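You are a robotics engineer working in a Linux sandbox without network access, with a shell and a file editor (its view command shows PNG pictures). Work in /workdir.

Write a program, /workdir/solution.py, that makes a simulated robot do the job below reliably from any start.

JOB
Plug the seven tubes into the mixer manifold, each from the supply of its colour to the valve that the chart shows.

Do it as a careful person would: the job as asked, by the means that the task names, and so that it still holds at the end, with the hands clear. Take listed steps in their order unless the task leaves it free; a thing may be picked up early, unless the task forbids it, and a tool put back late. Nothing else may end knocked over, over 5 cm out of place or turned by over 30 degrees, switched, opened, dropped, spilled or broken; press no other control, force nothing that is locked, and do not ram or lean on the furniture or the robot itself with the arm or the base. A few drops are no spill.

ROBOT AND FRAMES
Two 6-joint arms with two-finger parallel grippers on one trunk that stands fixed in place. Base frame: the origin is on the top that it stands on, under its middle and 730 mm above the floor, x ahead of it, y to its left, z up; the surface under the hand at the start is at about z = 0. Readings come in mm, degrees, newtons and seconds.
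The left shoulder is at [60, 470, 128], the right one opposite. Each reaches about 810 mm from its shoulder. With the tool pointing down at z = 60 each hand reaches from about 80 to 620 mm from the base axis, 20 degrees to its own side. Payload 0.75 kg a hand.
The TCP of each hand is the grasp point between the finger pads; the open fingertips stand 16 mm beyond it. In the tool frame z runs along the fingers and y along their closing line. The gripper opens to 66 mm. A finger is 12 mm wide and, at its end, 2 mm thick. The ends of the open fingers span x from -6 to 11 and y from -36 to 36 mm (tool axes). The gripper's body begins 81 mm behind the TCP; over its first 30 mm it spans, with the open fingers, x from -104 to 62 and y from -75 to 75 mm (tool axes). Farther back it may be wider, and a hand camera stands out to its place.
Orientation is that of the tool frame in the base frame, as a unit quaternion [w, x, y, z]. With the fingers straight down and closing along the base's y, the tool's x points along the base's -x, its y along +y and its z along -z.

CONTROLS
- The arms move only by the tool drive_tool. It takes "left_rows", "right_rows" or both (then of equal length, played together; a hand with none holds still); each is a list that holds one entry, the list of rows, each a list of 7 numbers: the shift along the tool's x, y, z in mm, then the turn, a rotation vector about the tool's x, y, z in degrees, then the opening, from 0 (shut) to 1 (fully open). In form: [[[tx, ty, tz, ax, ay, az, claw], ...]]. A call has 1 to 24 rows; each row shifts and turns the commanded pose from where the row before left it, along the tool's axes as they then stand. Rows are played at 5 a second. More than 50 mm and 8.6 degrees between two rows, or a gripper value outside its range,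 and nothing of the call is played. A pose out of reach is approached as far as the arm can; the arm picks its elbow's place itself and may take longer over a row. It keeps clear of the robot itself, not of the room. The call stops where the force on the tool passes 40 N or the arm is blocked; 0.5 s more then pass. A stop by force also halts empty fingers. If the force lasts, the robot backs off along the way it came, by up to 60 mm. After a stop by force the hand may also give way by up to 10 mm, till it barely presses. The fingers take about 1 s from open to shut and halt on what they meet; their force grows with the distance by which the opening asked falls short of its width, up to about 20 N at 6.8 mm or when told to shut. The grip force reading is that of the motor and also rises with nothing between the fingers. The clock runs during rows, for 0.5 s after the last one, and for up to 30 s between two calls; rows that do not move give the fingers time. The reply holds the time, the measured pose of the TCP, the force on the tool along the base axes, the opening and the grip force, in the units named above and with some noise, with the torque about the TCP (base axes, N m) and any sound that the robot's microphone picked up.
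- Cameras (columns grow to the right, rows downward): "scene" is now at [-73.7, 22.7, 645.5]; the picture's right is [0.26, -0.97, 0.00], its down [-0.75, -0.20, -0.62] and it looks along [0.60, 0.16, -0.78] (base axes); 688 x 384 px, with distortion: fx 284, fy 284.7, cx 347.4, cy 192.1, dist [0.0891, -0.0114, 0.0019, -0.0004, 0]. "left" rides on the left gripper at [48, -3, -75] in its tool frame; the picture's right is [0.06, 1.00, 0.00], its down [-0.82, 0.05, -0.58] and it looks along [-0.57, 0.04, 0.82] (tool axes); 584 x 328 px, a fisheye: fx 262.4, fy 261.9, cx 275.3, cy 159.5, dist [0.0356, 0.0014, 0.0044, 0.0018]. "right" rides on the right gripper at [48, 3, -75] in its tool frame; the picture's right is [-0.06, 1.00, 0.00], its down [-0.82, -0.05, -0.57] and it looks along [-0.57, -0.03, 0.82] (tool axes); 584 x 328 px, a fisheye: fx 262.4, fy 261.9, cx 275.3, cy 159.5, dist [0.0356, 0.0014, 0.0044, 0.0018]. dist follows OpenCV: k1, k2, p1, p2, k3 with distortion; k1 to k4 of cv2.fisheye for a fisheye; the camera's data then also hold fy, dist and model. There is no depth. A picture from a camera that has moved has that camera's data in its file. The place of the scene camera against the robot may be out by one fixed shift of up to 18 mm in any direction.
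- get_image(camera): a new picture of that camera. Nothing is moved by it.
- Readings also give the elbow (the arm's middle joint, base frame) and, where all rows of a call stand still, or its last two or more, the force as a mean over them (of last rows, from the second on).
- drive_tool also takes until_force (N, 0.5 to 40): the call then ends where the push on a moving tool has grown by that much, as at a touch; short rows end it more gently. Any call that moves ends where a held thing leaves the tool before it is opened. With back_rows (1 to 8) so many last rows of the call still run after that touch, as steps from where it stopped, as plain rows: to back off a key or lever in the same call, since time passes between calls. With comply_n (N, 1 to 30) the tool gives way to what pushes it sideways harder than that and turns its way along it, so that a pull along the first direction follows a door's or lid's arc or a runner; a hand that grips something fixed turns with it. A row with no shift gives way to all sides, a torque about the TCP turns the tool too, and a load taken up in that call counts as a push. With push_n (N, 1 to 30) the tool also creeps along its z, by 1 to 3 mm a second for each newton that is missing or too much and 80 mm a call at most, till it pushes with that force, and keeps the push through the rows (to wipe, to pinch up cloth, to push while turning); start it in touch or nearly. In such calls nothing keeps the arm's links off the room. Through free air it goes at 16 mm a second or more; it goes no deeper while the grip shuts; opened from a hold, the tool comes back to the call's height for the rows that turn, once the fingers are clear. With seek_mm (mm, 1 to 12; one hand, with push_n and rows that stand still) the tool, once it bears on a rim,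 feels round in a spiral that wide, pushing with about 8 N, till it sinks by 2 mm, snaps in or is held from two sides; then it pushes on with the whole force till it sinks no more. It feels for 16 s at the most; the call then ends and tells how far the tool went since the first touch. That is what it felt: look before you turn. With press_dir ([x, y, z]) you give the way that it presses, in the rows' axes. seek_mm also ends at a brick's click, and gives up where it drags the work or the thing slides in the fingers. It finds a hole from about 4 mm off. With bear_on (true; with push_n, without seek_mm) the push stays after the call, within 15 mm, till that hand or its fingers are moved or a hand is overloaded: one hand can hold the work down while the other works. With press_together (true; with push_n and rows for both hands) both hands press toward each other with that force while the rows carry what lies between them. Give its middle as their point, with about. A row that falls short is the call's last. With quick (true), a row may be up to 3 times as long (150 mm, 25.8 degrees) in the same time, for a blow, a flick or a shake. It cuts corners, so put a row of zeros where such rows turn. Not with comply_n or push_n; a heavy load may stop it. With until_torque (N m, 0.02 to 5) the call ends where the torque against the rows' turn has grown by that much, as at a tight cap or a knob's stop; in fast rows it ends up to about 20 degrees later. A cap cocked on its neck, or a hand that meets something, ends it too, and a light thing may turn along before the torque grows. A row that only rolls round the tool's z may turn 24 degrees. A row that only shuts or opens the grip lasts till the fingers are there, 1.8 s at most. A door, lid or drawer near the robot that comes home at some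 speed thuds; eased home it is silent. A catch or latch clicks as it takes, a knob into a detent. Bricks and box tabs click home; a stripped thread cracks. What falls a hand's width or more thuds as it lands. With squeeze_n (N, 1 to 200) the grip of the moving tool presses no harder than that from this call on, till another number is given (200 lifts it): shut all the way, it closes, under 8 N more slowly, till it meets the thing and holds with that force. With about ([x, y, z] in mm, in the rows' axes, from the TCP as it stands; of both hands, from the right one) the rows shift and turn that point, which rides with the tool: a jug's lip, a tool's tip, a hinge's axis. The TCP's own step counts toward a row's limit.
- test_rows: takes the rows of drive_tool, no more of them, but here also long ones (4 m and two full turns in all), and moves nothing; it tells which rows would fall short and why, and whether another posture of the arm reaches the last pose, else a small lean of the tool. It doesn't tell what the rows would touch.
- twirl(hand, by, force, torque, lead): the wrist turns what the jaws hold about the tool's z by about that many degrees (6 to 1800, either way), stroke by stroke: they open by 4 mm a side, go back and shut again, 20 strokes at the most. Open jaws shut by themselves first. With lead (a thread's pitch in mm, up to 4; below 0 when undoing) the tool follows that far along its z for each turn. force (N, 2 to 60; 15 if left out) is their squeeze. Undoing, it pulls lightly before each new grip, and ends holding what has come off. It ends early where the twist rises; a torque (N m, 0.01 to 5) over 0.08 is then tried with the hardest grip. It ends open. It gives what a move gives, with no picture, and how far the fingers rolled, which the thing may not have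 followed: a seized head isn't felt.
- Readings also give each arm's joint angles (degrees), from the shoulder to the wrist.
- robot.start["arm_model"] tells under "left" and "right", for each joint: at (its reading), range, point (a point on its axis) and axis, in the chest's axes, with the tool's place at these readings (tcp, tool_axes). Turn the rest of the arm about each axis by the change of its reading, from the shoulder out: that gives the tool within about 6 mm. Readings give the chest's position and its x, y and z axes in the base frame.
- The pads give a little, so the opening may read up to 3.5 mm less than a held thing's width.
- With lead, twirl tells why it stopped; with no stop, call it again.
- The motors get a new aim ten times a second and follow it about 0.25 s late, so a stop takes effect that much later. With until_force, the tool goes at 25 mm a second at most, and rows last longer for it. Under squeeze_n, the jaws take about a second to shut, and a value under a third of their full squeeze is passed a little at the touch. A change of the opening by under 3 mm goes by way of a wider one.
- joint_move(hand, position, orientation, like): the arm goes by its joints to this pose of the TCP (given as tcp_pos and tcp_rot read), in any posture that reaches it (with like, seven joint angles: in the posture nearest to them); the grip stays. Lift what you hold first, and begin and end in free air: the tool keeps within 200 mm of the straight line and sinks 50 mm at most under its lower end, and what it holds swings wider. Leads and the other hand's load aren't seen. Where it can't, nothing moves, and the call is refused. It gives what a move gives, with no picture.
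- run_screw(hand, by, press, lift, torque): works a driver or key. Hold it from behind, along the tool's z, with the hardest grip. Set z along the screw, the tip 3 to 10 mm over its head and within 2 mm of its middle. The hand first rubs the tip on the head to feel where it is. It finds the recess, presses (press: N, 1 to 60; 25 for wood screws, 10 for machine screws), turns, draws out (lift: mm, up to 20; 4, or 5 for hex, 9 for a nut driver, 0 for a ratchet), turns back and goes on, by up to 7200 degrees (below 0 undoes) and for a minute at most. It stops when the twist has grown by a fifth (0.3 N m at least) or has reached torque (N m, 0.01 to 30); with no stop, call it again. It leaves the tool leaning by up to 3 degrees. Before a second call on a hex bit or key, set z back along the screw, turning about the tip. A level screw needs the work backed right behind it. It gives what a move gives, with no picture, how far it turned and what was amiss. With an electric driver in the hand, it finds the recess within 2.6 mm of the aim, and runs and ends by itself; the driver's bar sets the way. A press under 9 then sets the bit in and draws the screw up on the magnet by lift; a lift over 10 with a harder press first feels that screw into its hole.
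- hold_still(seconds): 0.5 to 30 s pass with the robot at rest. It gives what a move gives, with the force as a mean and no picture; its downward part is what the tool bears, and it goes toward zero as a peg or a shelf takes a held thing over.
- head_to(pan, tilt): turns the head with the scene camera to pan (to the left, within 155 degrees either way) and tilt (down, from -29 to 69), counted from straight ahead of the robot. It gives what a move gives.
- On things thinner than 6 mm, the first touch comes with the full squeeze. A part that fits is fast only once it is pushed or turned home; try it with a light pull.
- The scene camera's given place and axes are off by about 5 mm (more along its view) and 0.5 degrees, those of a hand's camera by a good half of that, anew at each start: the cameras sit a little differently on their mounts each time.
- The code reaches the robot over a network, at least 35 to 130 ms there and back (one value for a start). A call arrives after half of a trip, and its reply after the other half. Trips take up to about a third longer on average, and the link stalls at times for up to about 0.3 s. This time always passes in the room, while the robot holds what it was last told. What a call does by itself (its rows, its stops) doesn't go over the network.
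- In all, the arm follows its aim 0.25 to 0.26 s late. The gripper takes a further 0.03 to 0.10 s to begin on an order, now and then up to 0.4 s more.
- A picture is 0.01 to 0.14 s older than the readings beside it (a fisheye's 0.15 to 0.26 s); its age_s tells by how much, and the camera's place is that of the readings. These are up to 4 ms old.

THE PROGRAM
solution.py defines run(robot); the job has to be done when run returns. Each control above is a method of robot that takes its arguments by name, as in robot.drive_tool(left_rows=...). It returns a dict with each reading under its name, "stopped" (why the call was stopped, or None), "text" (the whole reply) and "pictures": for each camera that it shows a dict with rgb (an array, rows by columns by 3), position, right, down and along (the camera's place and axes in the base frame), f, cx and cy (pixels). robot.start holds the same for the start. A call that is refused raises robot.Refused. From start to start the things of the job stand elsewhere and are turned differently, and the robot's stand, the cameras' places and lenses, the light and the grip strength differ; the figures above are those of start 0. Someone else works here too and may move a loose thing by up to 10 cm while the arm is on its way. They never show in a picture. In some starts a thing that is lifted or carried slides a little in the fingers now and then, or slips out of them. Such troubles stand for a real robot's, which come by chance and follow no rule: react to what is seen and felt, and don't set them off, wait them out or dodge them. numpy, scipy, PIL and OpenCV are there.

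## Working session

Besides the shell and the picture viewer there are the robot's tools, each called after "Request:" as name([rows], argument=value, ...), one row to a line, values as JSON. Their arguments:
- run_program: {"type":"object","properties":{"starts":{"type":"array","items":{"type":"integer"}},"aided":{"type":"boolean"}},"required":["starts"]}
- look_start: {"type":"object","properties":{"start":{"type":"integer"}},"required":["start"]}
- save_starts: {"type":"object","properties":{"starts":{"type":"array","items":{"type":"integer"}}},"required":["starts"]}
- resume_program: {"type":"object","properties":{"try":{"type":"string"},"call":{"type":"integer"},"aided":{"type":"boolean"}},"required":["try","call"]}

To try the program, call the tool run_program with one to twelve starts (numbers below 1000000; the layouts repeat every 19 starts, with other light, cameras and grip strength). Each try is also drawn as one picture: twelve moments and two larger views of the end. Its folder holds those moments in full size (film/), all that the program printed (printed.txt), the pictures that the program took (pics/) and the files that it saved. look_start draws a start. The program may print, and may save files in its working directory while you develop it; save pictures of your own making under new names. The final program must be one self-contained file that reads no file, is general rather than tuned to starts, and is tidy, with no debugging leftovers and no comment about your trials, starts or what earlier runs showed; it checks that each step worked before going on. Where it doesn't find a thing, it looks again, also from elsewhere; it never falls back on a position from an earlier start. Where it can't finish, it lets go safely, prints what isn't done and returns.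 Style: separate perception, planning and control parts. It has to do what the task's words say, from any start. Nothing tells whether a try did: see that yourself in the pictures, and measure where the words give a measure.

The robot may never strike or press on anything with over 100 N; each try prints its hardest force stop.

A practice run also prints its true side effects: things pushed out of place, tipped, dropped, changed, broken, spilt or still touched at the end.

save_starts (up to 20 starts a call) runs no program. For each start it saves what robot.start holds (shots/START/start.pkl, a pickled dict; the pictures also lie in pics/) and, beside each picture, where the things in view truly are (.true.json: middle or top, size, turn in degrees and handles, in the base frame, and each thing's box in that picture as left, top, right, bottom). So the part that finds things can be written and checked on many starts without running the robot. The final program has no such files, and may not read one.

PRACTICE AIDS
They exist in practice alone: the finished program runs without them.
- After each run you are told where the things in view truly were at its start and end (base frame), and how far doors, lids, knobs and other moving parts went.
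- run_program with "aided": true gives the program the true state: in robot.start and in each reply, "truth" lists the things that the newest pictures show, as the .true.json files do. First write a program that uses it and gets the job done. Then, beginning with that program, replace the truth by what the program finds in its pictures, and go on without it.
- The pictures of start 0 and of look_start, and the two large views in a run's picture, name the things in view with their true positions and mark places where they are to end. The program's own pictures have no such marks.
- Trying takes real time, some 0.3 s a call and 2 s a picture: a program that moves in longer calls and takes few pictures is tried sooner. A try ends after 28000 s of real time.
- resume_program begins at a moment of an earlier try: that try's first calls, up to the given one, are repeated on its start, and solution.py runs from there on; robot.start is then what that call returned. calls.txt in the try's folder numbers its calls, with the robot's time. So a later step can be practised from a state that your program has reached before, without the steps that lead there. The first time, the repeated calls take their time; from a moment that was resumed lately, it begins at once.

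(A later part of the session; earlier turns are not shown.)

View /workdir/v/a.png

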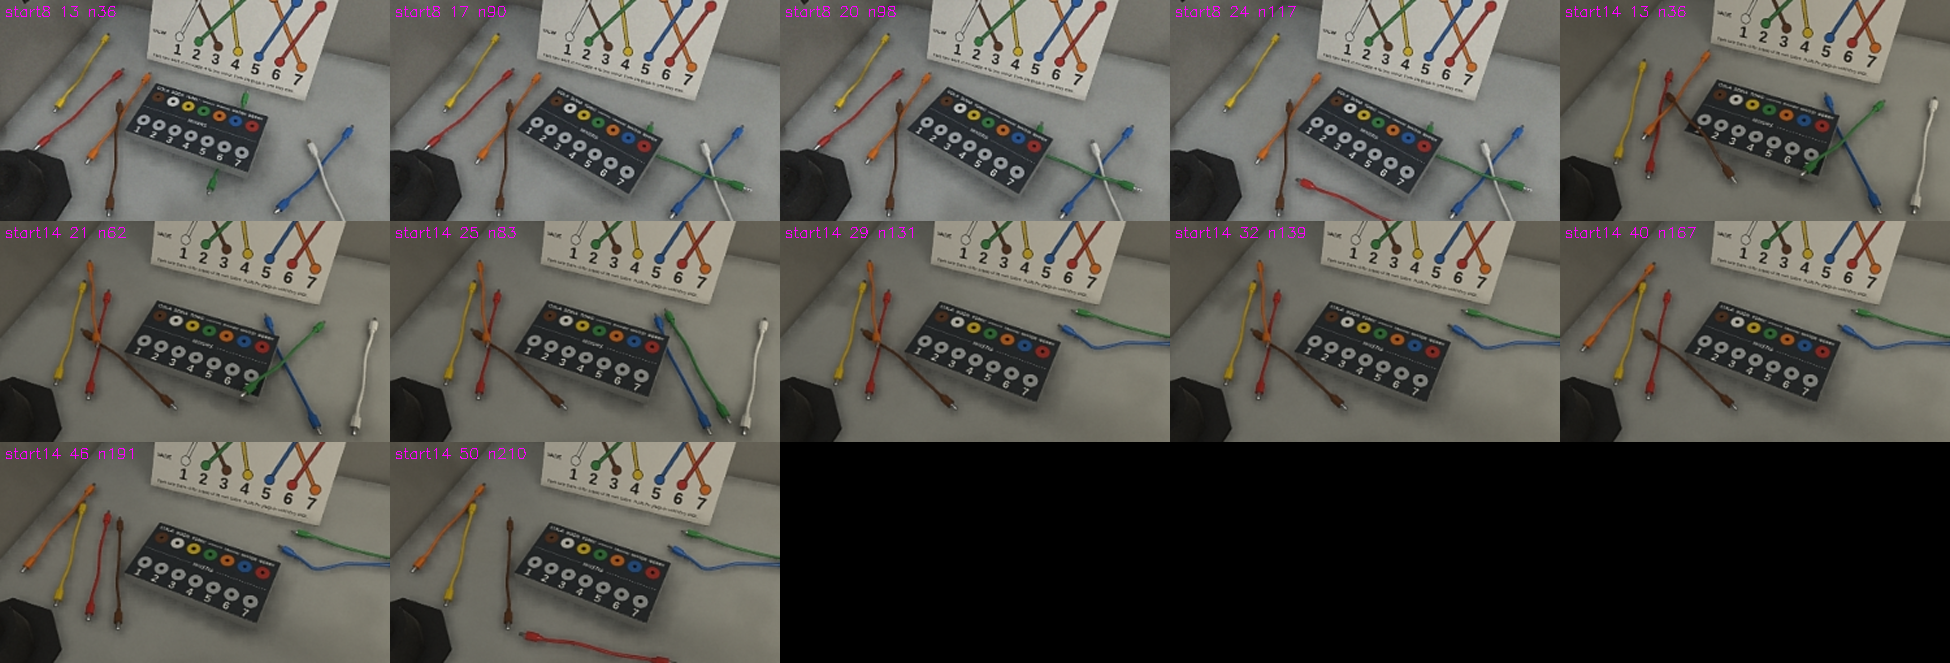

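```bash
cd /workdir; wc -l src/*.py; cat src/60_job.py
```

```text
  139 src/00_head.py
  113 src/10_camera.py
  133 src/11_manifold.py
   32 src/12_chart.py
  106 src/13_tubes.py
  169 src/14_plug.py
   63 src/30_kinematics.py
   22 src/31_calibration.py
  160 src/32_room.py
  228 src/33_grips.py
  123 src/50_arm.py
  384 src/60_job.py
 1672 total


class Job:
    def __init__(self, robot):
        self.robot, self.room = robot, Room()
        self.left, self.right = (Arm(robot, side, self.room) for side in ("left", "right"))
        self.scene_fix = Pose(np.zeros(3), np.eye(3))
        self.bounds = None

    # ---- Getting to know the bench ----

    def park(self, arm):
        rest = Pose(np.array([280.0, 480, 330] if arm is self.left else [190.0, -330, 300]), upright_axes(180))
        if length(arm.goal.p - rest.p) < 5:
            return
        if self.room.chart is None:
            arm.move(Pose(np.array([arm.goal.p[0], max(arm.goal.p[1], rest.p[1]), rest.p[2]]), arm.goal.R), rest)
        else:
            arm.travel(rest)

    def scene(self):
        view = View(self.robot.get_image(camera="scene")["pictures"]["scene"])
        view.pose = self.scene_fix * view.pose
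        return view

    def prepare(self):
        room = self.room
        self.park(self.right)
        self.park(self.left)
        for pan, tilt in ((20, 53), (10, 48), (32, 48), (-10, 53)):
            self.robot.head_to(pan=pan, tilt=tilt)
            self.robot.hold_still(seconds=0.5)
            view = self.scene()
            manifold, chart = find_manifold(view), read_chart(view)
            if manifold and chart:
                break
        else:
            raise Setback("the manifold and its chart were not found")
        room.supplies, room.valves = name_colours(ring_colours(view, manifold)[SUPPLY]), chart[1]
        room.manifold, room.chart = Pose(level(manifold.p, MANIFOLD_HEIGHT), manifold.R), chart[0]
        self.calibrate_left()
        R = turn(Z, bearing(room.manifold.R[:, 0]) - bearing(manifold.R[:, 0]))
        self.scene_fix = Pose(room.manifold.p - R @ manifold.p, R)
        view.pose = self.scene_fix * view.pose
        room.chart = (read_chart(view) or chart)[0]
        self.park(self.left)
        self.calibrate_right()
        self.park(self.right)

    def calibrate_left(self):
        front, side = (grip_axes(-Z, heading(angle), 42) for angle in (180, 90))
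        views = [((-60, 0, 150), upright_axes(180)), ((0, -60, 110), upright_axes(-100)), ((36, 90, 70), side),
                 ((36, -40, 60), side), ((10, 0, 100), upright_axes(20)), ((-36, -90, 60), front),
                 ((-36, 90, 60), front)]
        self.calibrate(self.left, [Pose(self.room.manifold.p + p, R) for p, R in views], known=False)

    def calibrate_right(self):
        middle = self.room.manifold.p
        views = [((-40, -170, 250), -90), ((-20, -190, 170), -30), ((-110, -170, 160), -135),
                 ((-30, -170, 170), 180), ((-60, -130, 150), 140), ((-30, -190, 130), -90)]
        self.calibrate(self.right, [view_pose(self.right.mount, middle + eye, middle - 60 * Y, heading(top))
                                    for eye, top in views], known=True)

    def calibrate(self, arm, tools, known):
        """Finds where the arm truly is from how its camera sees the manifold."""
        room, mount, first, sightings = self.room, arm.mount, self.room.manifold, []
        if not known:
            first = Pose(first.p, turn(Z, bearing(first.R[:, 0])))
        for tool in tools:
            if arm.model.margin(tool) < 0:
                continue
            arm.travel(tool)
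            view = arm.look()
            seen = track_manifold(view, room.manifold, room.supplies, (), 21 if len(sightings) > 2 else 45)
            if seen:
                sightings.append((arm.model.joints(arm.reported), seen.inverse() * view.pose))
                offsets, arm.mount, manifold, misfits = calibrate(arm.model, mount, sightings, first, known)
                arm.goal = arm.model.pose(arm.model.joints(arm.goal) + offsets - arm.offsets)
                arm.offsets = offsets
                room.manifold = first if known else manifold
        if len(sightings) < 4 or np.median(misfits) > 2:
            raise Setback(f"the {arm.side} arm could not be measured against the manifold")

    def sight_manifold(self, view, reach=6):
        room = self.room
        seen = track_manifold(view, room.manifold, room.supplies, room.plugged, reach)
        if seen:
            room.manifold = seen
        elif shifted_manifold(self.scene(), room.manifold):
            raise Setback("the manifold is not where it was")

    def overview(self):
        """A scene picture; if it shows that the manifold has moved, the left hand looks where to."""
        view = self.scene()
        moved = shifted_manifold(view, self.room.manifold)
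        if moved is None:
            return view
        self.room.move_manifold(moved)
        for close in self.look_at(self.left, moved.p, 240, [0]):
            self.sight_manifold(close, reach=21)
        self.park(self.left)
        return self.scene()

    def survey(self):
        """Finds the loose tubes in the scene picture."""
        room = self.room
        self.park(self.left)
        self.park(self.right)
        view = self.overview()
        found = [find_tube(view, colour, room.manifold, room.chart)
                 for colour in COLOURS if colour not in room.plugged.values()]
        tubes = {tube.colour: tube for tube in found if tube}
        room.courses.update({colour: tube.points for colour, tube in tubes.items()})
        if self.bounds is None:
            points = np.vstack(list(room.courses.values()))[:, :2]
            self.bounds = points.min(0) - 30, points.max(0) + 30
        return tubes

    def nearer_arm(self, point):
        return min(self.left, self.right, key=lambda arm: length(arm.model.shoulder - point))

    def look_at(self, arm, target, height, tops, lead=0.0):
        views, arm.opening = [], 66.0
        for tool in plan_views(self.room, arm, target, height, tops, lead):
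            arm.travel(tool)
            views.append(arm.look())
        return views

    def look_along(self, arm, frame):
        self.park(self.right if arm is self.left else self.left)
        return self.look_at(arm, frame.p, 260, bearing(frame.R[:, 0]) + np.array([0, 180]), lead=40)

    # ---- Laying a tube out ----

    def lay_out(self, colour):
        """Brings the tube to the table in front of the manifold; returns its frame there."""
        room, cleared = self.room, []
        for _ in range(8):
            tubes = self.survey()
            if colour not in tubes:
                raise Setback(f"the {colour} tube was not found")
            in_the_way = [name for name, tube in tubes.items() if name != colour and room.covers_manifold(tube)]
            in_the_way += [name for name, tube in tubes.items() if len(room.pinned_points(tube)) and name not in cleared]
            if in_the_way:
                cleared.append(in_the_way[0])
                self.shift(in_the_way[0], tubes, aside=True)
            elif lies_at(tubes[colour], plan_stage(room, colour)):
                return tubes[colour].frame
            elif place := self.shift(colour, tubes, aside=False):
                return place
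        raise Setback(f"the {colour} tube could not be freed")

    def shift(self, colour, tubes, aside):
        """Lays the tube out, and returns that place, or aside; a tube that is not free is only freed."""
        room, tube = self.room, tubes[colour]
        arm = self.nearer_arm(tube.frame.p)
        views = self.look_along(arm, tube.frame)
        close = [other for other in tubes.values() if length(other.points[:, None] - tube.points).min() < 70]
        traced = {other.colour: trace_tube(views, other.colour, other.frame, room.manifold, room.chart) for other in close}
        tube = traced[colour]
        if tube is None:
            raise Setback(f"the {colour} tube is not where it was")
        room.courses.update({name: other.points for name, other in traced.items() if other})
        on_top = [name for name, other in traced.items() if other and name != colour and lies_on(other, tube)]
        if on_top:
            self.shift(on_top[0], {name: tubes[name] for name in tubes if name != colour}, aside=True)
        elif len(room.pinned_points(tube)):
            self.pull_free(tube)
        elif aside:
            self.carry(arm, tube, plan_aside(room, tube, self.bounds))
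        else:
            return self.carry(arm, tube, plan_stage(room, colour))
        return None

    def carry(self, arm, tube, place):
        (grip, up, over, release), overhang = plan_carry(self.room, arm.model, tube, place)
        with self.gripping(arm, TUBE_OPENING + 10) as way:
            self.take_tube(arm, tube, grip)
            way += [grip, up]
            arm.move(up, step=15)
            arm.travel(over, drooping_balls(grip, overhang), step=20)
            arm.move(release, step=12)
            if arm.width < 2:
                raise Setback(f"the {tube.colour} tube slipped out of the fingers")
            self.room.courses[tube.colour] = (release * grip.inverse())(tube.points)
        return place

    def pull_free(self, tube):
        """One hand holds the manifold down while the other draws the tube out from under it."""
        room = self.room
        on_the_left = room.manifold.local(room.pinned_points(tube))[:, 1].mean() > 0
        puller, holder = (self.left, self.right) if on_the_left else (self.right, self.left)
        press, grip, path = plan_pull(room, puller.model, tube, holder.model)
        self.stand_clear()
        holder.opening = 0.0
        holder.travel(press.backed(30))
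        with self.gripping(holder, 0.0):
            holder.approach(press, step=5)
            holder.follow([press], force=-18 * Z)
            with self.gripping(puller, TUBE_OPENING + 10):
                self.take_tube(puller, tube, grip)
                puller.haul(path)
                puller.move(puller.pose)

    def take_tube(self, arm, tube, grip):
        arm.opening = TUBE_OPENING
        arm.travel(grip.backed(50))
        if not still_there(arm.look(), tube, grip(FINGERTIP)):
            raise Setback(f"the {tube.colour} tube has moved")
        arm.approach(grip.backed(18), step=12)
        arm.approach(grip.shifted(1.5 * Z), step=5)
        arm.lower_to_touch(4)
        if not 2 < arm.grip(1.0) < 9:
            raise Setback(f"the fingers missed the {tube.colour} tube")
        del self.room.courses[tube.colour]

    @contextlib.contextmanager
    def gripping(self, arm, opening):
        """Ends with the hand open and drawn back; after a setback its load first goes back its way."""
        way = []
        try:
            yield way
        except Setback:
            if way and arm.width > 2:
                with contextlib.suppress(Setback):
                    arm.move(*way[np.argmin([length(pose.p - arm.goal.p) for pose in way])::-1])
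            raise
        finally:
            arm.grip(opening)
            arm.move(arm.goal.backed(50), step=12)

    # ---- Plugging ----

    def plug_supply(self, colour):
        arm, room = self.left, self.room
        place = self.lay_out(colour)
        views = self.look_along(arm, place)
        tube = trace_tube(views, colour, place, room.manifold, room.chart)
        if tube is None:
            raise Setback(f"the {colour} tube is not where it was laid")
        room.courses[colour] = tube.points
        plug = self.hover(colour, views, find_lying_plug(views, tube), Z, TABLE_GRIP)
        socket = room.socket_of(colour, SUPPLY)
        with self.gripping(arm, PLUG_OPENING) as way:
            held = self.take_plug(colour, plug, TABLE_GRIP)
            seat = room.seat(socket)
            side = plan_side(room, arm.model, colour, seat, held, range(45, 95, 5))
            way += [arm.goal, *plan_raise(arm.model, held, arm.goal * held, seat, side)]
            arm.follow(way)
            self.insert(colour, held, socket, side)
        room.courses[colour] = bent_tube(seat, Pose(level(seat.p, 45) - 165 * X, plug_axes(-X - Z)))

    def plug_valve(self, colour):
        arm, room = self.left, self.room
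        supply, socket = room.seat(room.socket_of(colour, SUPPLY)), room.socket_of(colour, VALVE)
        spot = spot_hanging_plug(self.overview(), colour, supply.p, room.manifold, room.chart)
        if spot is None:
            raise Setback(f"the free {colour} plug was not spotted")
        room.courses[colour] = bent_tube(supply, Pose(spot, plug_axes(unit(level(spot - supply.p)) - Z)))
        views = self.look_at(arm, spot, 190, bearing(supply.p - spot) + np.array([-40, 0, 40]))
        plug, score = find_hanging_plug(views, colour, supply.p, spot)
        if plug is None:
            raise Setback(f"the free {colour} plug was not found")
        room.courses[colour] = bent_tube(supply, plug)
        side = plan_hanging_grip(room, arm.model, colour, plug, supply)
        if side is None:
            raise Setback(f"the free {colour} plug is out of reach")
        plug = self.hover(colour, views, plug, side, AIR_GRIP)
        with self.gripping(arm, PLUG_OPENING) as way:
            held = self.take_plug(colour, plug, AIR_GRIP)
            seat = room.seat(socket)
            side = plan_side(room, arm.model, colour, seat, held, (180, 170, 190, 200, 210, 220))
            way += [arm.goal, *plan_arch(arm.model, held, arm.goal * held, supply, seat, side)]
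            arm.follow(way)
            self.insert(colour, held, socket, side)
        room.courses[colour] = bent_tube(supply, seat)

    def hover(self, colour, views, plug, side, grip):
        """Goes near a plug and returns its pose as seen from there, with x toward the hand."""
        arm = self.left
        tool = Pose(plug.p, plug_axes(plug.R[:, 2], side)) * grip
        arm.opening = PLUG_OPENING + 10
        arm.travel(tool.backed(70))
        arm.move(tool.backed(40), rest=1)
        view = arm.look()
        plug, _ = fit_plug(views + [view], colour, [plug], (1.5, 1.5, 1.5, 4, 4, 12))
        if plug_scores([view], colour, plug.p[None], plug.R[None], gap=1.0)[0] < 0.35:
            raise Setback(f"the {colour} plug has moved")
        return Pose(plug.p, plug_axes(plug.R[:, 2], side))

    def take_plug(self, colour, plug, grip):
        """Returns the plug's pose in the tool frame."""
        arm, tool = self.left, plug * grip
        arm.opening = PLUG_OPENING
        arm.approach(tool.backed(10), step=8)
        arm.approach(tool, step=4)
        if not 11 < arm.grip(0.0) < 17:
            raise Setback(f"the fingers missed the {colour} plug")
        held = arm.pose.inverse() * plug
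        return self.see_held(colour, Pose(held.p * [1, 0, 1], plug_axes(held.R[:, 2] * [1, 0, 1], -X)), [arm.look()])

    def see_held(self, colour, held, views):
        if self.left.width < 11:
            raise Setback(f"the {colour} plug slipped out of the fingers")
        return find_held_plug([view.riding(self.left.mount) for view in views], colour, held)[0]

    def insert(self, colour, held, socket, side):
        """Aims the held plug at the socket by eye, feels that it enters, and presses it home."""
        arm, room = self.left, self.room

        def tool_at(height, aside=0.0):
            seat = room.seat(socket)
            pin = seat.R[:, 2]
            middle = seat.p - (height + PIN_TIP - BODY_HALF) * pin + aside * heading(side)
            return Pose(middle, plug_axes(pin, heading(side))) * held.inverse()

        def tip_height():
            return room.manifold.local((arm.pose * held)(PIN_TIP * Z))[2]

        arm.move(arm.goal)
        for aside in (None, 0, 0, 2.5, -2.5):
            if aside is not None:
                arm.approach(tool_at(16), step=8)
            view = arm.look()
            self.sight_manifold(view)
            held = self.see_held(colour, held, [view])
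            if aside is None:
                continue
            tip = held(PIN_TIP * Z)
            for height in (10, 6, 4, 3, 2.5):
                arm.approach(tool_at(height, aside), 3.1, tip)
                if height < 5 and length(level(arm.error(tip))) < 0.6:
                    break
            arm.approach(tool_at(-6, aside), 2.5, tip)
            if tip_height() < -3.5:
                break
            arm.move(tool_at(25), step=5)
        else:
            raise Setback(f"the {colour} plug did not find its socket")
        for force in (3, 6, 9, 12, 14, 16, 18, 20, 22):
            if "snap" in arm.follow([tool_at(max(tip_height() - 3, -15), aside)], force=force * room.seat(socket).R[:, 2]):
                break
        else:
            raise Setback(f"the {colour} plug did not click in")
        room.plugged[socket] = colour
        arm.move(arm.pose)

    # ---- The whole job ----

    def connect(self, colour):
        room = self.room
        for row, step in ((SUPPLY, self.plug_supply), (VALVE, self.plug_valve)):
            for _ in range(5):
                if room.socket_of(colour, row) in room.plugged:
                    break
                self.attempt(step, colour)
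            if room.socket_of(colour, row) not in room.plugged:
                return

    def attempt(self, step, *arguments):
        try:
            step(*arguments)
        except Setback as setback:
            print(f"Setback: {setback}.")
            self.stand_clear()
            return False
        return True

    def stand_clear(self):
        for arm in sorted((self.left, self.right), key=lambda arm: abs(arm.goal.p[1] - 100)):
            with contextlib.suppress(Setback):
                self.park(arm)

    def inspect(self):
        room = self.room
        views = self.look_at(self.left, room.manifold.p, 240, [0])

    def run(self):
        self.prepare()
        for _ in range(2):
            for colour in self.room.supplies[::-1]:
                self.connect(colour)
        self.attempt(self.inspect)
        self.stand_clear()
```

```bash
cd /workdir; cat src/33_grips.py
```

```text
def view_pose(mount, eye, target, top):
    """The tool pose from which its camera at eye sees target between the fingertips."""
    along = unit(target - eye)
    right = unit(np.cross(along, top))
    axes = np.column_stack([right, np.cross(along, right), along]) @ turn(X, -10)
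    return Pose(eye, axes) * mount.inverse()


def plan_views(room, arm, target, height, tops, lead=0.0):
    """Two tool poses side by side above target, the pictures' top toward one of the bearings."""
    inward = unit(level(arm.model.shoulder - target))
    now = arm.model.joints(arm.goal)
    pairs, scores = [], []
    for top, back, closer, aside, rise in product(heading(np.array(tops)), (-20, 40), (-70, 0, 60, 120), (-50, 0, 50),
                                                  (height, 0.8 * height)):
        eye = target + rise * Z + (back + lead) * top + closer * inward
        tools = [view_pose(arm.mount, eye + (aside + side) * np.cross(Z, top), target + lead * top, top)
                 for side in (-45, 45)]
        pairs.append(tools)
        scores.append(3 * min(*map(arm.model.margin, tools), 10) - 0.02 * np.abs(arm.model.joints(tools[0]) - now).max()
                      - 0.04 * abs(closer) - 0.12 * abs(aside) + 0.08 * rise)
    clear = np.min(room.clearances(sum(pairs, []), hand_balls(66)), axis=0).reshape(-1, 2).min(1)
    return pairs[np.argmax(scores + np.minimum(clear, 25))]


def plug_grip(slant, depth):
    """The tool in a plug's frame: it comes from +x, and its tips reach depth mm past the axis."""
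    R = grip_axes(Z, X, slant)
    return Pose(-depth * X - R @ FINGER_OUTLINE[0], R)


TABLE_GRIP, AIR_GRIP = plug_grip(42, BODY_RADIUS + 2), plug_grip(48, BODY_RADIUS + 2)


def straight_course(place):
    return place(np.outer(np.linspace(-0.5, 0.5, 25), (PLUG_SPACING + 2 * PIN_TIP) * X) + BODY_RADIUS * Z)


def plan_stage(room, colour):
    """Where to lay a tube in front of the manifold so that the plug at its +x end can be taken."""
    places = [Pose(np.array([x, room.manifold.p[1] + y, 0.0]), turn(Z, angle))
              for x, y, angle in product(range(70, 260, 10), range(-100, 1, 20), (65, 75, 85))]
    courses = np.array([straight_course(place) for place in places])
    tools = [place * Pose(PLUG_SPACING / 2 * X + BODY_RADIUS * Z, plug_axes(X)) * TABLE_GRIP for place in places]
    solid, loose = room.clearances(tools, hand_balls(PLUG_OPENING), [colour])
    scores = (np.minimum(solid, 14) + np.minimum(loose, 14)
              + 0.7 * np.minimum(room.solid_distance(courses).min(1), 55)
              + 0.3 * np.minimum(room.tube_distance(courses, [colour]).min(1), 25)
              - [0.02 * length(place.p[:2] - (190, 130)) + 0.05 * abs(bearing(place.R[:, 0]) - 80) for place in places])
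    return places[scores.argmax()]


def lies_at(tube, place):
    frame = tube.frame
    return length(frame.p - place.p) < 35 and abs(frame.R[:, 0] @ place.R[:, 1]) < 0.2


def plan_aside(room, tube, bounds):
    """A free place beside the manifold, within the bounds in which the tubes lay at first."""
    places = [Pose(np.array([x, y, 0.0]), turn(Z, angle))
              for x, y, angle in product(range(150, 560, 30), range(-200, 590, 10), range(-30, 31, 10))]
    courses = np.array([straight_course(place) for place in places])
    scores = (np.minimum(room.solid_distance(courses).min(1), 25)
              + np.minimum(room.tube_distance(courses, [tube.colour]).min(1), 25)
              - np.maximum(box_distance(courses[..., :2], *bounds), 0).max(1)
              - 0.04 * length(courses[:, 12] - tube.frame.p))
    return places[scores.argmax()]


def leant_into_reach(model, tool):
    """The tool, leant about its fingertips toward or from the shoulder till it is in reach; else None."""
    tips = tool(FINGERTIP)
    for lean in (0, 10, -10, 20, -20, 30, -30):
        R = turn(np.cross(tips - model.shoulder, Z), lean) @ tool.R
        leant = Pose(tips - R @ FINGERTIP, R)
        if model.margin(leant) > 8 and angle_between(R[:, 2], -Z) < 50:
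            return leant
    return None


def tube_grips(room, tube):
    """Tool poses that take a lying tube, the best first, each with the index of its point."""
    middle = len(tube.points) // 2
    grips, costs = [], []
    for i in range(middle - 51, middle + 52, 3):
        along = level(tube.direction(i))
        tips = level(tube.points[i], tube.points[i, 2] - 7 if tube.points[i, 2] > 9 else 0.0)
        for flip, lean, tilt in product((0, 180), (-30, -15, 0, 15, 30), (-14, 0, 14)):
            R = turn(along, tilt) @ upright_axes(bearing(along) + flip, lean)
            grips.append((Pose(tips - R @ FINGERTIP + np.abs(R[2]) @ [5, TUBE_OPENING / 3, 0] * Z, R), i))
            costs.append(0.25 * abs(i - middle) + 0.15 * abs(lean) + 0.4 * abs(tilt) + 20 * (tube.seen[i] < 0.3))
    balls = np.vstack([hand_balls(TUBE_OPENING), np.append(FINGERTIP - 4 * Z, 6)])
    solid, loose = room.clearances([grip for grip, _ in grips], balls, [tube.colour])
    scores = 2 * np.minimum(solid, 10) + 0.2 * np.minimum(solid, 25) + 2 * np.minimum(loose, 6) - costs
    return [grips[k] for k in np.argsort(-scores)[:200] if solid[k] > -2]


def can_approach(model, grip):
    return min(model.margin(grip.backed(distance)) for distance in (0, 50)) > 4


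def plan_carry(room, model, tube, place):
    """Tool poses that take a tube, lift it, bring it over place and set it down, and its overhang."""
    about = wrap(bearing(place.p - room.manifold.p) - bearing(tube.frame.p - room.manifold.p))
    carries = [Pose(place.p, place.R @ turn(Z, flip)) * tube.frame.inverse() for flip in (0, 180)]
    carry = min(carries, key=lambda c: abs(wrap(bearing(c.R[:, 0]) - about)))
    for grip, i in tube_grips(room, tube):
        overhang = 2 * max(i, len(tube.points) - i)
        lift = (overhang + 10) * Z
        down = carry * grip
        down = down.shifted((6 - down(FINGERTIP)[2]) * Z)
        stops = [grip] + [leant_into_reach(model, pose) for pose in (grip.shifted(lift), down.shifted(lift), down)]
        if (all(stops) and can_approach(model, grip)
                and np.abs(np.diff([model.joints(stop) for stop in stops], axis=0)).max() < 200):
            return stops, overhang
    raise Setback(f"the {tube.colour} tube is out of reach")


def plan_pull(room, model, tube, holder):
    """For a pinned tube: where to press the manifold, a grip, and a path that draws the tube out.

    The gripped end is swung round till it points away from the manifold, so that the other plug
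    can slide along its side.
    """
    under = room.pinned_points(tube)
    away = unit(level(under.mean(0) - room.manifold.p))
    far_side = np.clip(-150 * away @ room.manifold.R[:, :2], 12 - MANIFOLD_HALF, MANIFOLD_HALF - 12)
    R = upright_axes(180)
    press = leant_into_reach(holder, Pose(room.manifold(np.append(far_side, 0)) - R @ FINGERTIP, R))
    for grip, i in tube_grips(room, tube):
        pivot = level(under[length(under - grip.p).argmax()])
        swing = wrap(bearing(away) - bearing(tube.points[i] - pivot))
        path = [Pose(pivot + 18 * Z, turn(Z, angle)) * grip.shifted(-pivot) for angle in np.linspace(0, swing, 16)]
        path += [path[-1].shifted(far * away) for far in np.arange(10, 70 - room.footprint_distance(under).min(), 8)]
        path = [leant_into_reach(model, pose) for pose in path]
        if (press and all(path) and can_approach(model, grip) and room.clearances(path, hand_balls(6))[0].min() > -2
                and np.abs(np.diff([model.joints(pose) for pose in path], axis=0)).max() < 90):
            return press, grip, path
    raise Setback(f"the {tube.colour} tube cannot be drawn from under the manifold")


def lies_on(upper, lower):
    """Whether the first tube crosses on top of the second."""
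    a, b = tube_balls(upper.points), tube_balls(lower.points)
    overlap = a[:, None, 3] + b[:, 3] - 2 - length(a[:, None, :2] - b[:, :2])
    i, j = np.nonzero(overlap > max(0, overlap.max() - 2))
    if not len(i):
        return False
    seen = [np.append(tube.seen, np.repeat(tube.seen[[0, -1]], 4)) for tube in (upper, lower)]
    return np.mean(np.clip(a[i, 2] - b[j, 2], -6, 6) / 12 + seen[0][i] - seen[1][j]) > 0


def plan_hanging_grip(room, model, colour, plug, supply):
    """The side from which the hand can best take a hanging plug; None if there is none."""
    pin, options = plug.R[:, 2], []
    for roll in range(-90, 91, 15):
        side = turn(pin, roll) @ (unit(level(plug.p - supply.p)) + Z)
        grip = Pose(plug.p, plug_axes(pin, side)) * AIR_GRIP
        tools = [grip.backed(back) for back in (0, 30, 70)]
        solid, loose = np.min(room.clearances(tools, hand_balls(PLUG_OPENING), [colour]), axis=1)
        margin = min(map(model.margin, tools))
        twist = angle_between(turn_onto(pin, -Z) @ plug_axes(pin, side)[:, 0], -X)
        if solid > 1 and loose > -6 and margin > 2 and model.joints(grip)[5] < 60:
            options.append((min(solid, 10) + 2 * min(loose, 8) + min(margin, 10) - 0.06 * twist - 0.08 * abs(roll), side))
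    return max(options, key=lambda option: option[0])[1] if options else None


def leaning(side, toward=0.0, degrees=0.0):
    """Axes of a plug with the hand at one bearing and the tube leaning toward another."""
    return turn(heading(toward + 90), degrees) @ plug_axes(-Z, heading(side))


def plan_side(room, model, colour, seat, held, sides):
    """The hand's bearing from a socket: the first of sides that leaves room enough."""
    def score(side):
        tool = Pose(seat.p, leaning(side)) * held.inverse()
        tools = [tool, tool.shifted(40 * Z), tool.backed(40)]
        balls = hand_balls(PLUG_OPENING)
        solid = room.clearances(tools, balls[balls[:, 3] > 15])[0].min()
        loose = room.clearances(tools, balls, [colour])[1].min()
        return 2 * min(solid, 10) + 0.5 * min(loose, 0) + 3 * min(*map(model.margin, tools), 8)

    return max(sides, key=lambda side: score(side) - 0.1 * abs(side - sides[0]))


def first_in_reach(model, held, plans):
    """The tool's path for the first list of plug poses that the arm can follow."""
    best, chosen = 0.0, None
    for stops in plans:
        tools = [stop * held.inverse() for stop in stops]
        if np.abs(np.diff([model.joints(tool) for tool in tools], axis=0)).max() > 170:
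            continue
        path = path_through(model, tools, step=14)
        margin = min(*map(model.margin, path[2:]), 4)
        if margin > best:
            best, chosen = margin, path
        if best == 4:
            break
    if chosen is None:
        raise Setback("the arm cannot bring the plug to its socket")
    return chosen


def plan_raise(model, held, start, seat, side):
    """From the table to above a supply, so that the tube comes to bend toward the robot."""
    return first_in_reach(model, held, (
        [start, Pose(start.p + [15, -40, 110], turn(Z, yaw) @ start.R),
         Pose(np.array([max(start.p[0] + 60, 260), y, 200]), leaning(62, toward, 55)),
         Pose(np.array([seat.p[0] - 40, min(seat.p[1], y + 100), 230]), leaning(side + 10, 175, 35)),
         Pose(level(seat.p, 160), leaning(side, 170, 20)), Pose(seat.p + 55 * Z, leaning(side, 170, 8))]
        for yaw, toward, y in product((-10, -25, 0), (205, 220, 235), (120, 60))))


def plan_arch(model, held, start, supply, seat, side):
    """Bends a tube from its supply over the other tubes to above its valve."""
    out, toward = bearing(start.p - supply.p), bearing(seat.p - supply.p)

    def stop(way, distance, height, lean, twist):
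        return Pose(level(supply.p, height) + distance * heading(way),
                    leaning(side + twist + 0.3 * wrap(way - side), way + 180, lean))

    return first_in_reach(model, held, (
        [start, stop(out + swing, 160, max(120, start.p[2] + 25), 55, twist), stop(out + swing, 125, 175, lean, twist),
         stop(toward, 125, 175, lean - 10, twist), stop(toward, length(seat.p - supply.p) + 15, 135, 20, twist / 2),
         Pose(seat.p + 55 * Z, leaning(side))]
        for swing, lean, twist in product((0, 20, 40), (70, 55), (0, 25, -25))))
```

```bash
cd /workdir; cat src/00_head.py src/50_arm.py
```

```text
"""Plugs seven tubes into the mixer manifold as its chart shows.

Each tube is first laid out on the free table in front of the manifold. The left hand takes one
plug at a slant, so that its camera looks along the plug, and presses it into the supply; the
other plug then hangs toward the robot, where it is taken in the same way and pressed into the
valve. Lengths are in mm and angles in degrees.
"""
import contextlib
import copy
import re
from dataclasses import dataclass
from functools import cached_property
from itertools import product

import cv2
import numpy as np
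from scipy import ndimage
from scipy.optimize import least_squares, linear_sum_assignment
from scipy.spatial import cKDTree
from scipy.spatial.transform import Rotation

# ======================================================================================
# Geometry
# ======================================================================================

X, Y, Z = np.eye(3)


class Setback(Exception):
    """A step did not work; the job goes on from what is then seen."""


def unit(v):
    v = np.asarray(v, float)
    return v / np.maximum(np.linalg.norm(v, axis=-1, keepdims=True), 1e-9)


def turn(axis, degrees):
    return cv2.Rodrigues(unit(axis) * np.radians(degrees))[0]


def turn_by(vector):
    return Rotation.from_rotvec(vector, degrees=True).as_matrix()


def turn_vector(rotation):
    return Rotation.from_matrix(rotation).as_rotvec(degrees=True)


def heading(degrees):
    a = np.radians(degrees)
    return np.stack([np.cos(a), np.sin(a), np.zeros_like(a)], -1)


def bearing(v):
    return np.degrees(np.arctan2(v[..., 1], v[..., 0]))


def wrap(degrees):
    return (degrees + 180.0) % 360.0 - 180.0


def angle_between(a, b):
    return np.degrees(np.arccos(np.clip(np.sum(unit(a) * unit(b), -1), -1, 1)))


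def turn_onto(a, b):
    """The smallest rotation that takes direction a to direction b."""
    return turn(np.cross(a, b), angle_between(a, b))


def ramp(value, zero, one):
    return np.clip((value - zero) / (one - zero), 0, 1)


def length(v):
    return np.linalg.norm(v, axis=-1)


def level(v, z=0.0):
    return np.asarray(v, float) * [1, 1, 0] + z * Z


@dataclass
class Pose:
    p: np.ndarray
    R: np.ndarray

    def __call__(self, points):
        return np.asarray(points, float) @ self.R.T + self.p

    def __mul__(self, other):
        return Pose(self(other.p), self.R @ other.R)

    def inverse(self):
        return Pose(-self.R.T @ self.p, self.R.T)

    def local(self, points):
        return (np.asarray(points, float) - self.p) @ self.R

    def shifted(self, by):
        return Pose(self.p + by, self.R)

    def backed(self, distance):
        return self.shifted(-distance * self.R[:, 2])


# ======================================================================================
# The things of the job
# ======================================================================================

# Manifold frame: origin in the middle of its top, x from the valves to the supplies.
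SUPPLY, VALVE = 0, 1
SOCKETS = np.array([[[x, 38.0 * (3 - i), 0.0] for i in range(7)] for x in (36.0, -36.0)])
RING_RADIUS, HOLE_RADIUS = 14.1, 4.2
MANIFOLD_HEIGHT = 32.0
MANIFOLD_HALF = np.array([74.0, 139.0])

SIDE_WALL, BACK_WALL = 615.0, 680.0

# A finger as its camera sees it, in the tool frame, with y counted from the pad.
FINGER_OUTLINE = [(7.5, 0, 17), (17, 24, -33), (24, 27, -42), (24, 60, -72), (-9, 0, -72), (-7, 0, -25),
                  (-2.5, 0, 17)]
FINGERTIP = np.array([2.5, 0.0, 17.0])

# Chart frame: origin on the table under the fourth disc, x up the sheet.
DISCS = np.array([[[x, 51.0 * (3 - i), 0.0] for i in range(7)] for x in (221.0, 86.0)])
CHART_SLOPE, CHART_LENGTH, CHART_SIDES = 59.0, 310.0, (-186.0, 233.0)

# Colours relative to the grey of the table.
PAINTS = {"brown": (0.63, 0.39, 0.27), "white": (1.27, 1.27, 1.25), "yellow": (1.25, 1.03, 0.22),
          "green": (0.40, 0.92, 0.48), "orange": (1.30, 0.65, 0.20), "blue": (0.28, 0.58, 1.10),
          "red": (1.15, 0.28, 0.26)}
COLOURS = list(PAINTS)

# A plug's frame: origin in the middle of its eight-sided body, z toward the pin, y across flats.
BODY_HALF, BODY_RADIUS, PIN_TIP, SLEEVE_END = 11.0, 7.5, 25.0, -19.0
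TUBE_RADIUS, PLUG_SPACING = 3.0, 238.0
TUBE_OPENING, PLUG_OPENING = 20.0, 28.0


# ======================================================================================
# Control
# ======================================================================================

class Arm:
    """Drives one arm to true poses, making up for its joints' offsets, sag and friction."""

    # Degrees by which a joint's command must lead: for weight, for friction, and for each N m.
    SAG = np.array([0.0, -0.5, 0.0, 0.3, 0.0, -0.1])
    PLAY = np.array([0.08, 0.7, 0.45, 0.2, 0.3, 0.15])
    GIVE = np.array([0.55, 0.2, 0.26, 0.7, 0.7, 0.0])

    def __init__(self, robot, side, room):
        self.robot, self.side, self.room = robot, side, room
        self.model = Kinematics(robot.start, side)
        self.reading = robot.start
        self.offsets, self.sense, self.trim = np.zeros(6), np.zeros(6), np.zeros(3)
        self.aim = self.goal = self.reported
        self.opening = min(self.width, 66.0)
        self.mount = self.reported.inverse() * View(self.picture()).pose

    def read(self, name):
        return np.array(self.reading[f"{self.side}_{name}"], float)

    @property
    def reported(self):
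        return Pose(self.read("tcp_pos"), Rotation.from_quat(np.roll(self.read("tcp_rot"), -1)).as_matrix())

    @property
    def pose(self):
        return self.model.pose(self.model.joints(self.reported) + self.offsets)

    @property
    def width(self):
        return float(self.read("width"))

    def picture(self):
        return self.robot.get_image(camera=self.side)["pictures"][self.side]

    def look(self):
        view = View(self.picture())
        view.pose = self.pose * self.mount
        view.hide_fingers(self.pose, self.width)
        return view

    def play(self, aims):
        """Commands these poses, one a row; returns what was heard meanwhile."""
        steps = [self.aim]
        for aim in aims:
            last = steps[-1]
            swing = turn_vector(last.R.T @ aim.R)
            count = int(max(length(aim.p - last.p) / 48, length(swing) / 8.4)) + 1
            steps += [Pose(last.p + t * (aim.p - last.p), last.R @ turn_by(t * swing))
                      for t in np.arange(1, count + 1) / count]
        heard = []
        for first in range(0, len(steps) - 1, 24):
            part = steps[first:first + 25]
            rows = [[*a.local(b.p).round(6).tolist(), *turn_vector(a.R.T @ b.R).round(6).tolist(), self.opening / 66.0]
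                    for a, b in zip(part, part[1:])]
            self.reading = self.robot.drive_tool(**{f"{self.side}_rows": [rows]})
            self.aim = part[-1]
            heard += re.findall(r"heard: (.*)", self.reading["text"])
            if self.reading["stopped"] or "out of reach" in self.reading["text"]:
                why = self.reading["stopped"] or "out of reach"
                self.restart()
                raise Setback(f"the {self.side} arm fell short: {why}")
        return " ".join(heard)

    def restart(self):
        """After a move that fell short, commands count from where the tool has got to."""
        self.aim, self.goal, self.trim = self.reported, self.pose, np.zeros(3)
        place, axes, joints = (self.read(name).tolist() for name in ("tcp_pos", "tcp_rot", "joint angles"))
        with contextlib.suppress(self.robot.Refused):
            self.reading = self.robot.joint_move(hand=self.side, position=place, orientation=axes, like=joints)

    def follow(self, path, rest=0, force=None):
        aims, before = [], self.model.joints(self.goal.shifted(self.trim))
        for pose in path:
            q = self.model.joints(pose.shifted(self.trim))
            self.sense = np.clip(self.sense + (q - before) / 0.05, -1, 1)
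            command = q - self.offsets + self.SAG + self.PLAY * self.sense
            if force is not None:
                command += self.GIVE * self.model.torques(q, force)
            aims.append(self.model.pose(np.clip(command, *(self.model.limits + [1, -1]).T)))
            before = q
        self.goal = path[-1]
        return self.play(aims + aims[-1:] * rest)

    def move(self, *stops, step=30.0, rest=0):
        return self.follow(path_through(self.model, [self.goal, *stops], step), rest)

    def travel(self, goal, load=(), step=30.0):
        """Goes to goal by a free way; load is the balls of what the hand carries."""
        self.trim = np.zeros(3)
        balls = np.vstack([hand_balls(max(self.width, self.opening)), *load])
        self.follow(plan_route(self.room, self.model, self.goal, goal, balls, step), rest=1)

    def error(self, point=(0, 0, 0)):
        return self.pose(point) - self.goal(point)

    def approach(self, goal, step, point=(0, 0, 0)):
        """Moves on from free air, making up for how far this point of the tool is off now."""
        error = 0.8 * self.error(point)
        self.trim, self.goal = self.trim - error, self.goal.shifted(error)
        return self.move(goal, step=step)

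    def lower_to_touch(self, most):
        for _ in range(most):
            if self.read("contact_force")[2] < 5:
                self.move(self.goal.shifted(-Z))

    def haul(self, path):
        """Follows a level path against a load, pulling no harder than about 30 N."""
        for pose in path:
            lag, load = level(pose.p - self.pose.p), level(self.read("contact_force"))
            self.follow([pose.shifted(-max(length(lag) - 20, 0) * unit(lag))], force=-min(length(load), 26) * unit(load))

    def grip(self, opening):
        self.opening = opening
        self.play([self.aim] * 2)
        return self.width
```

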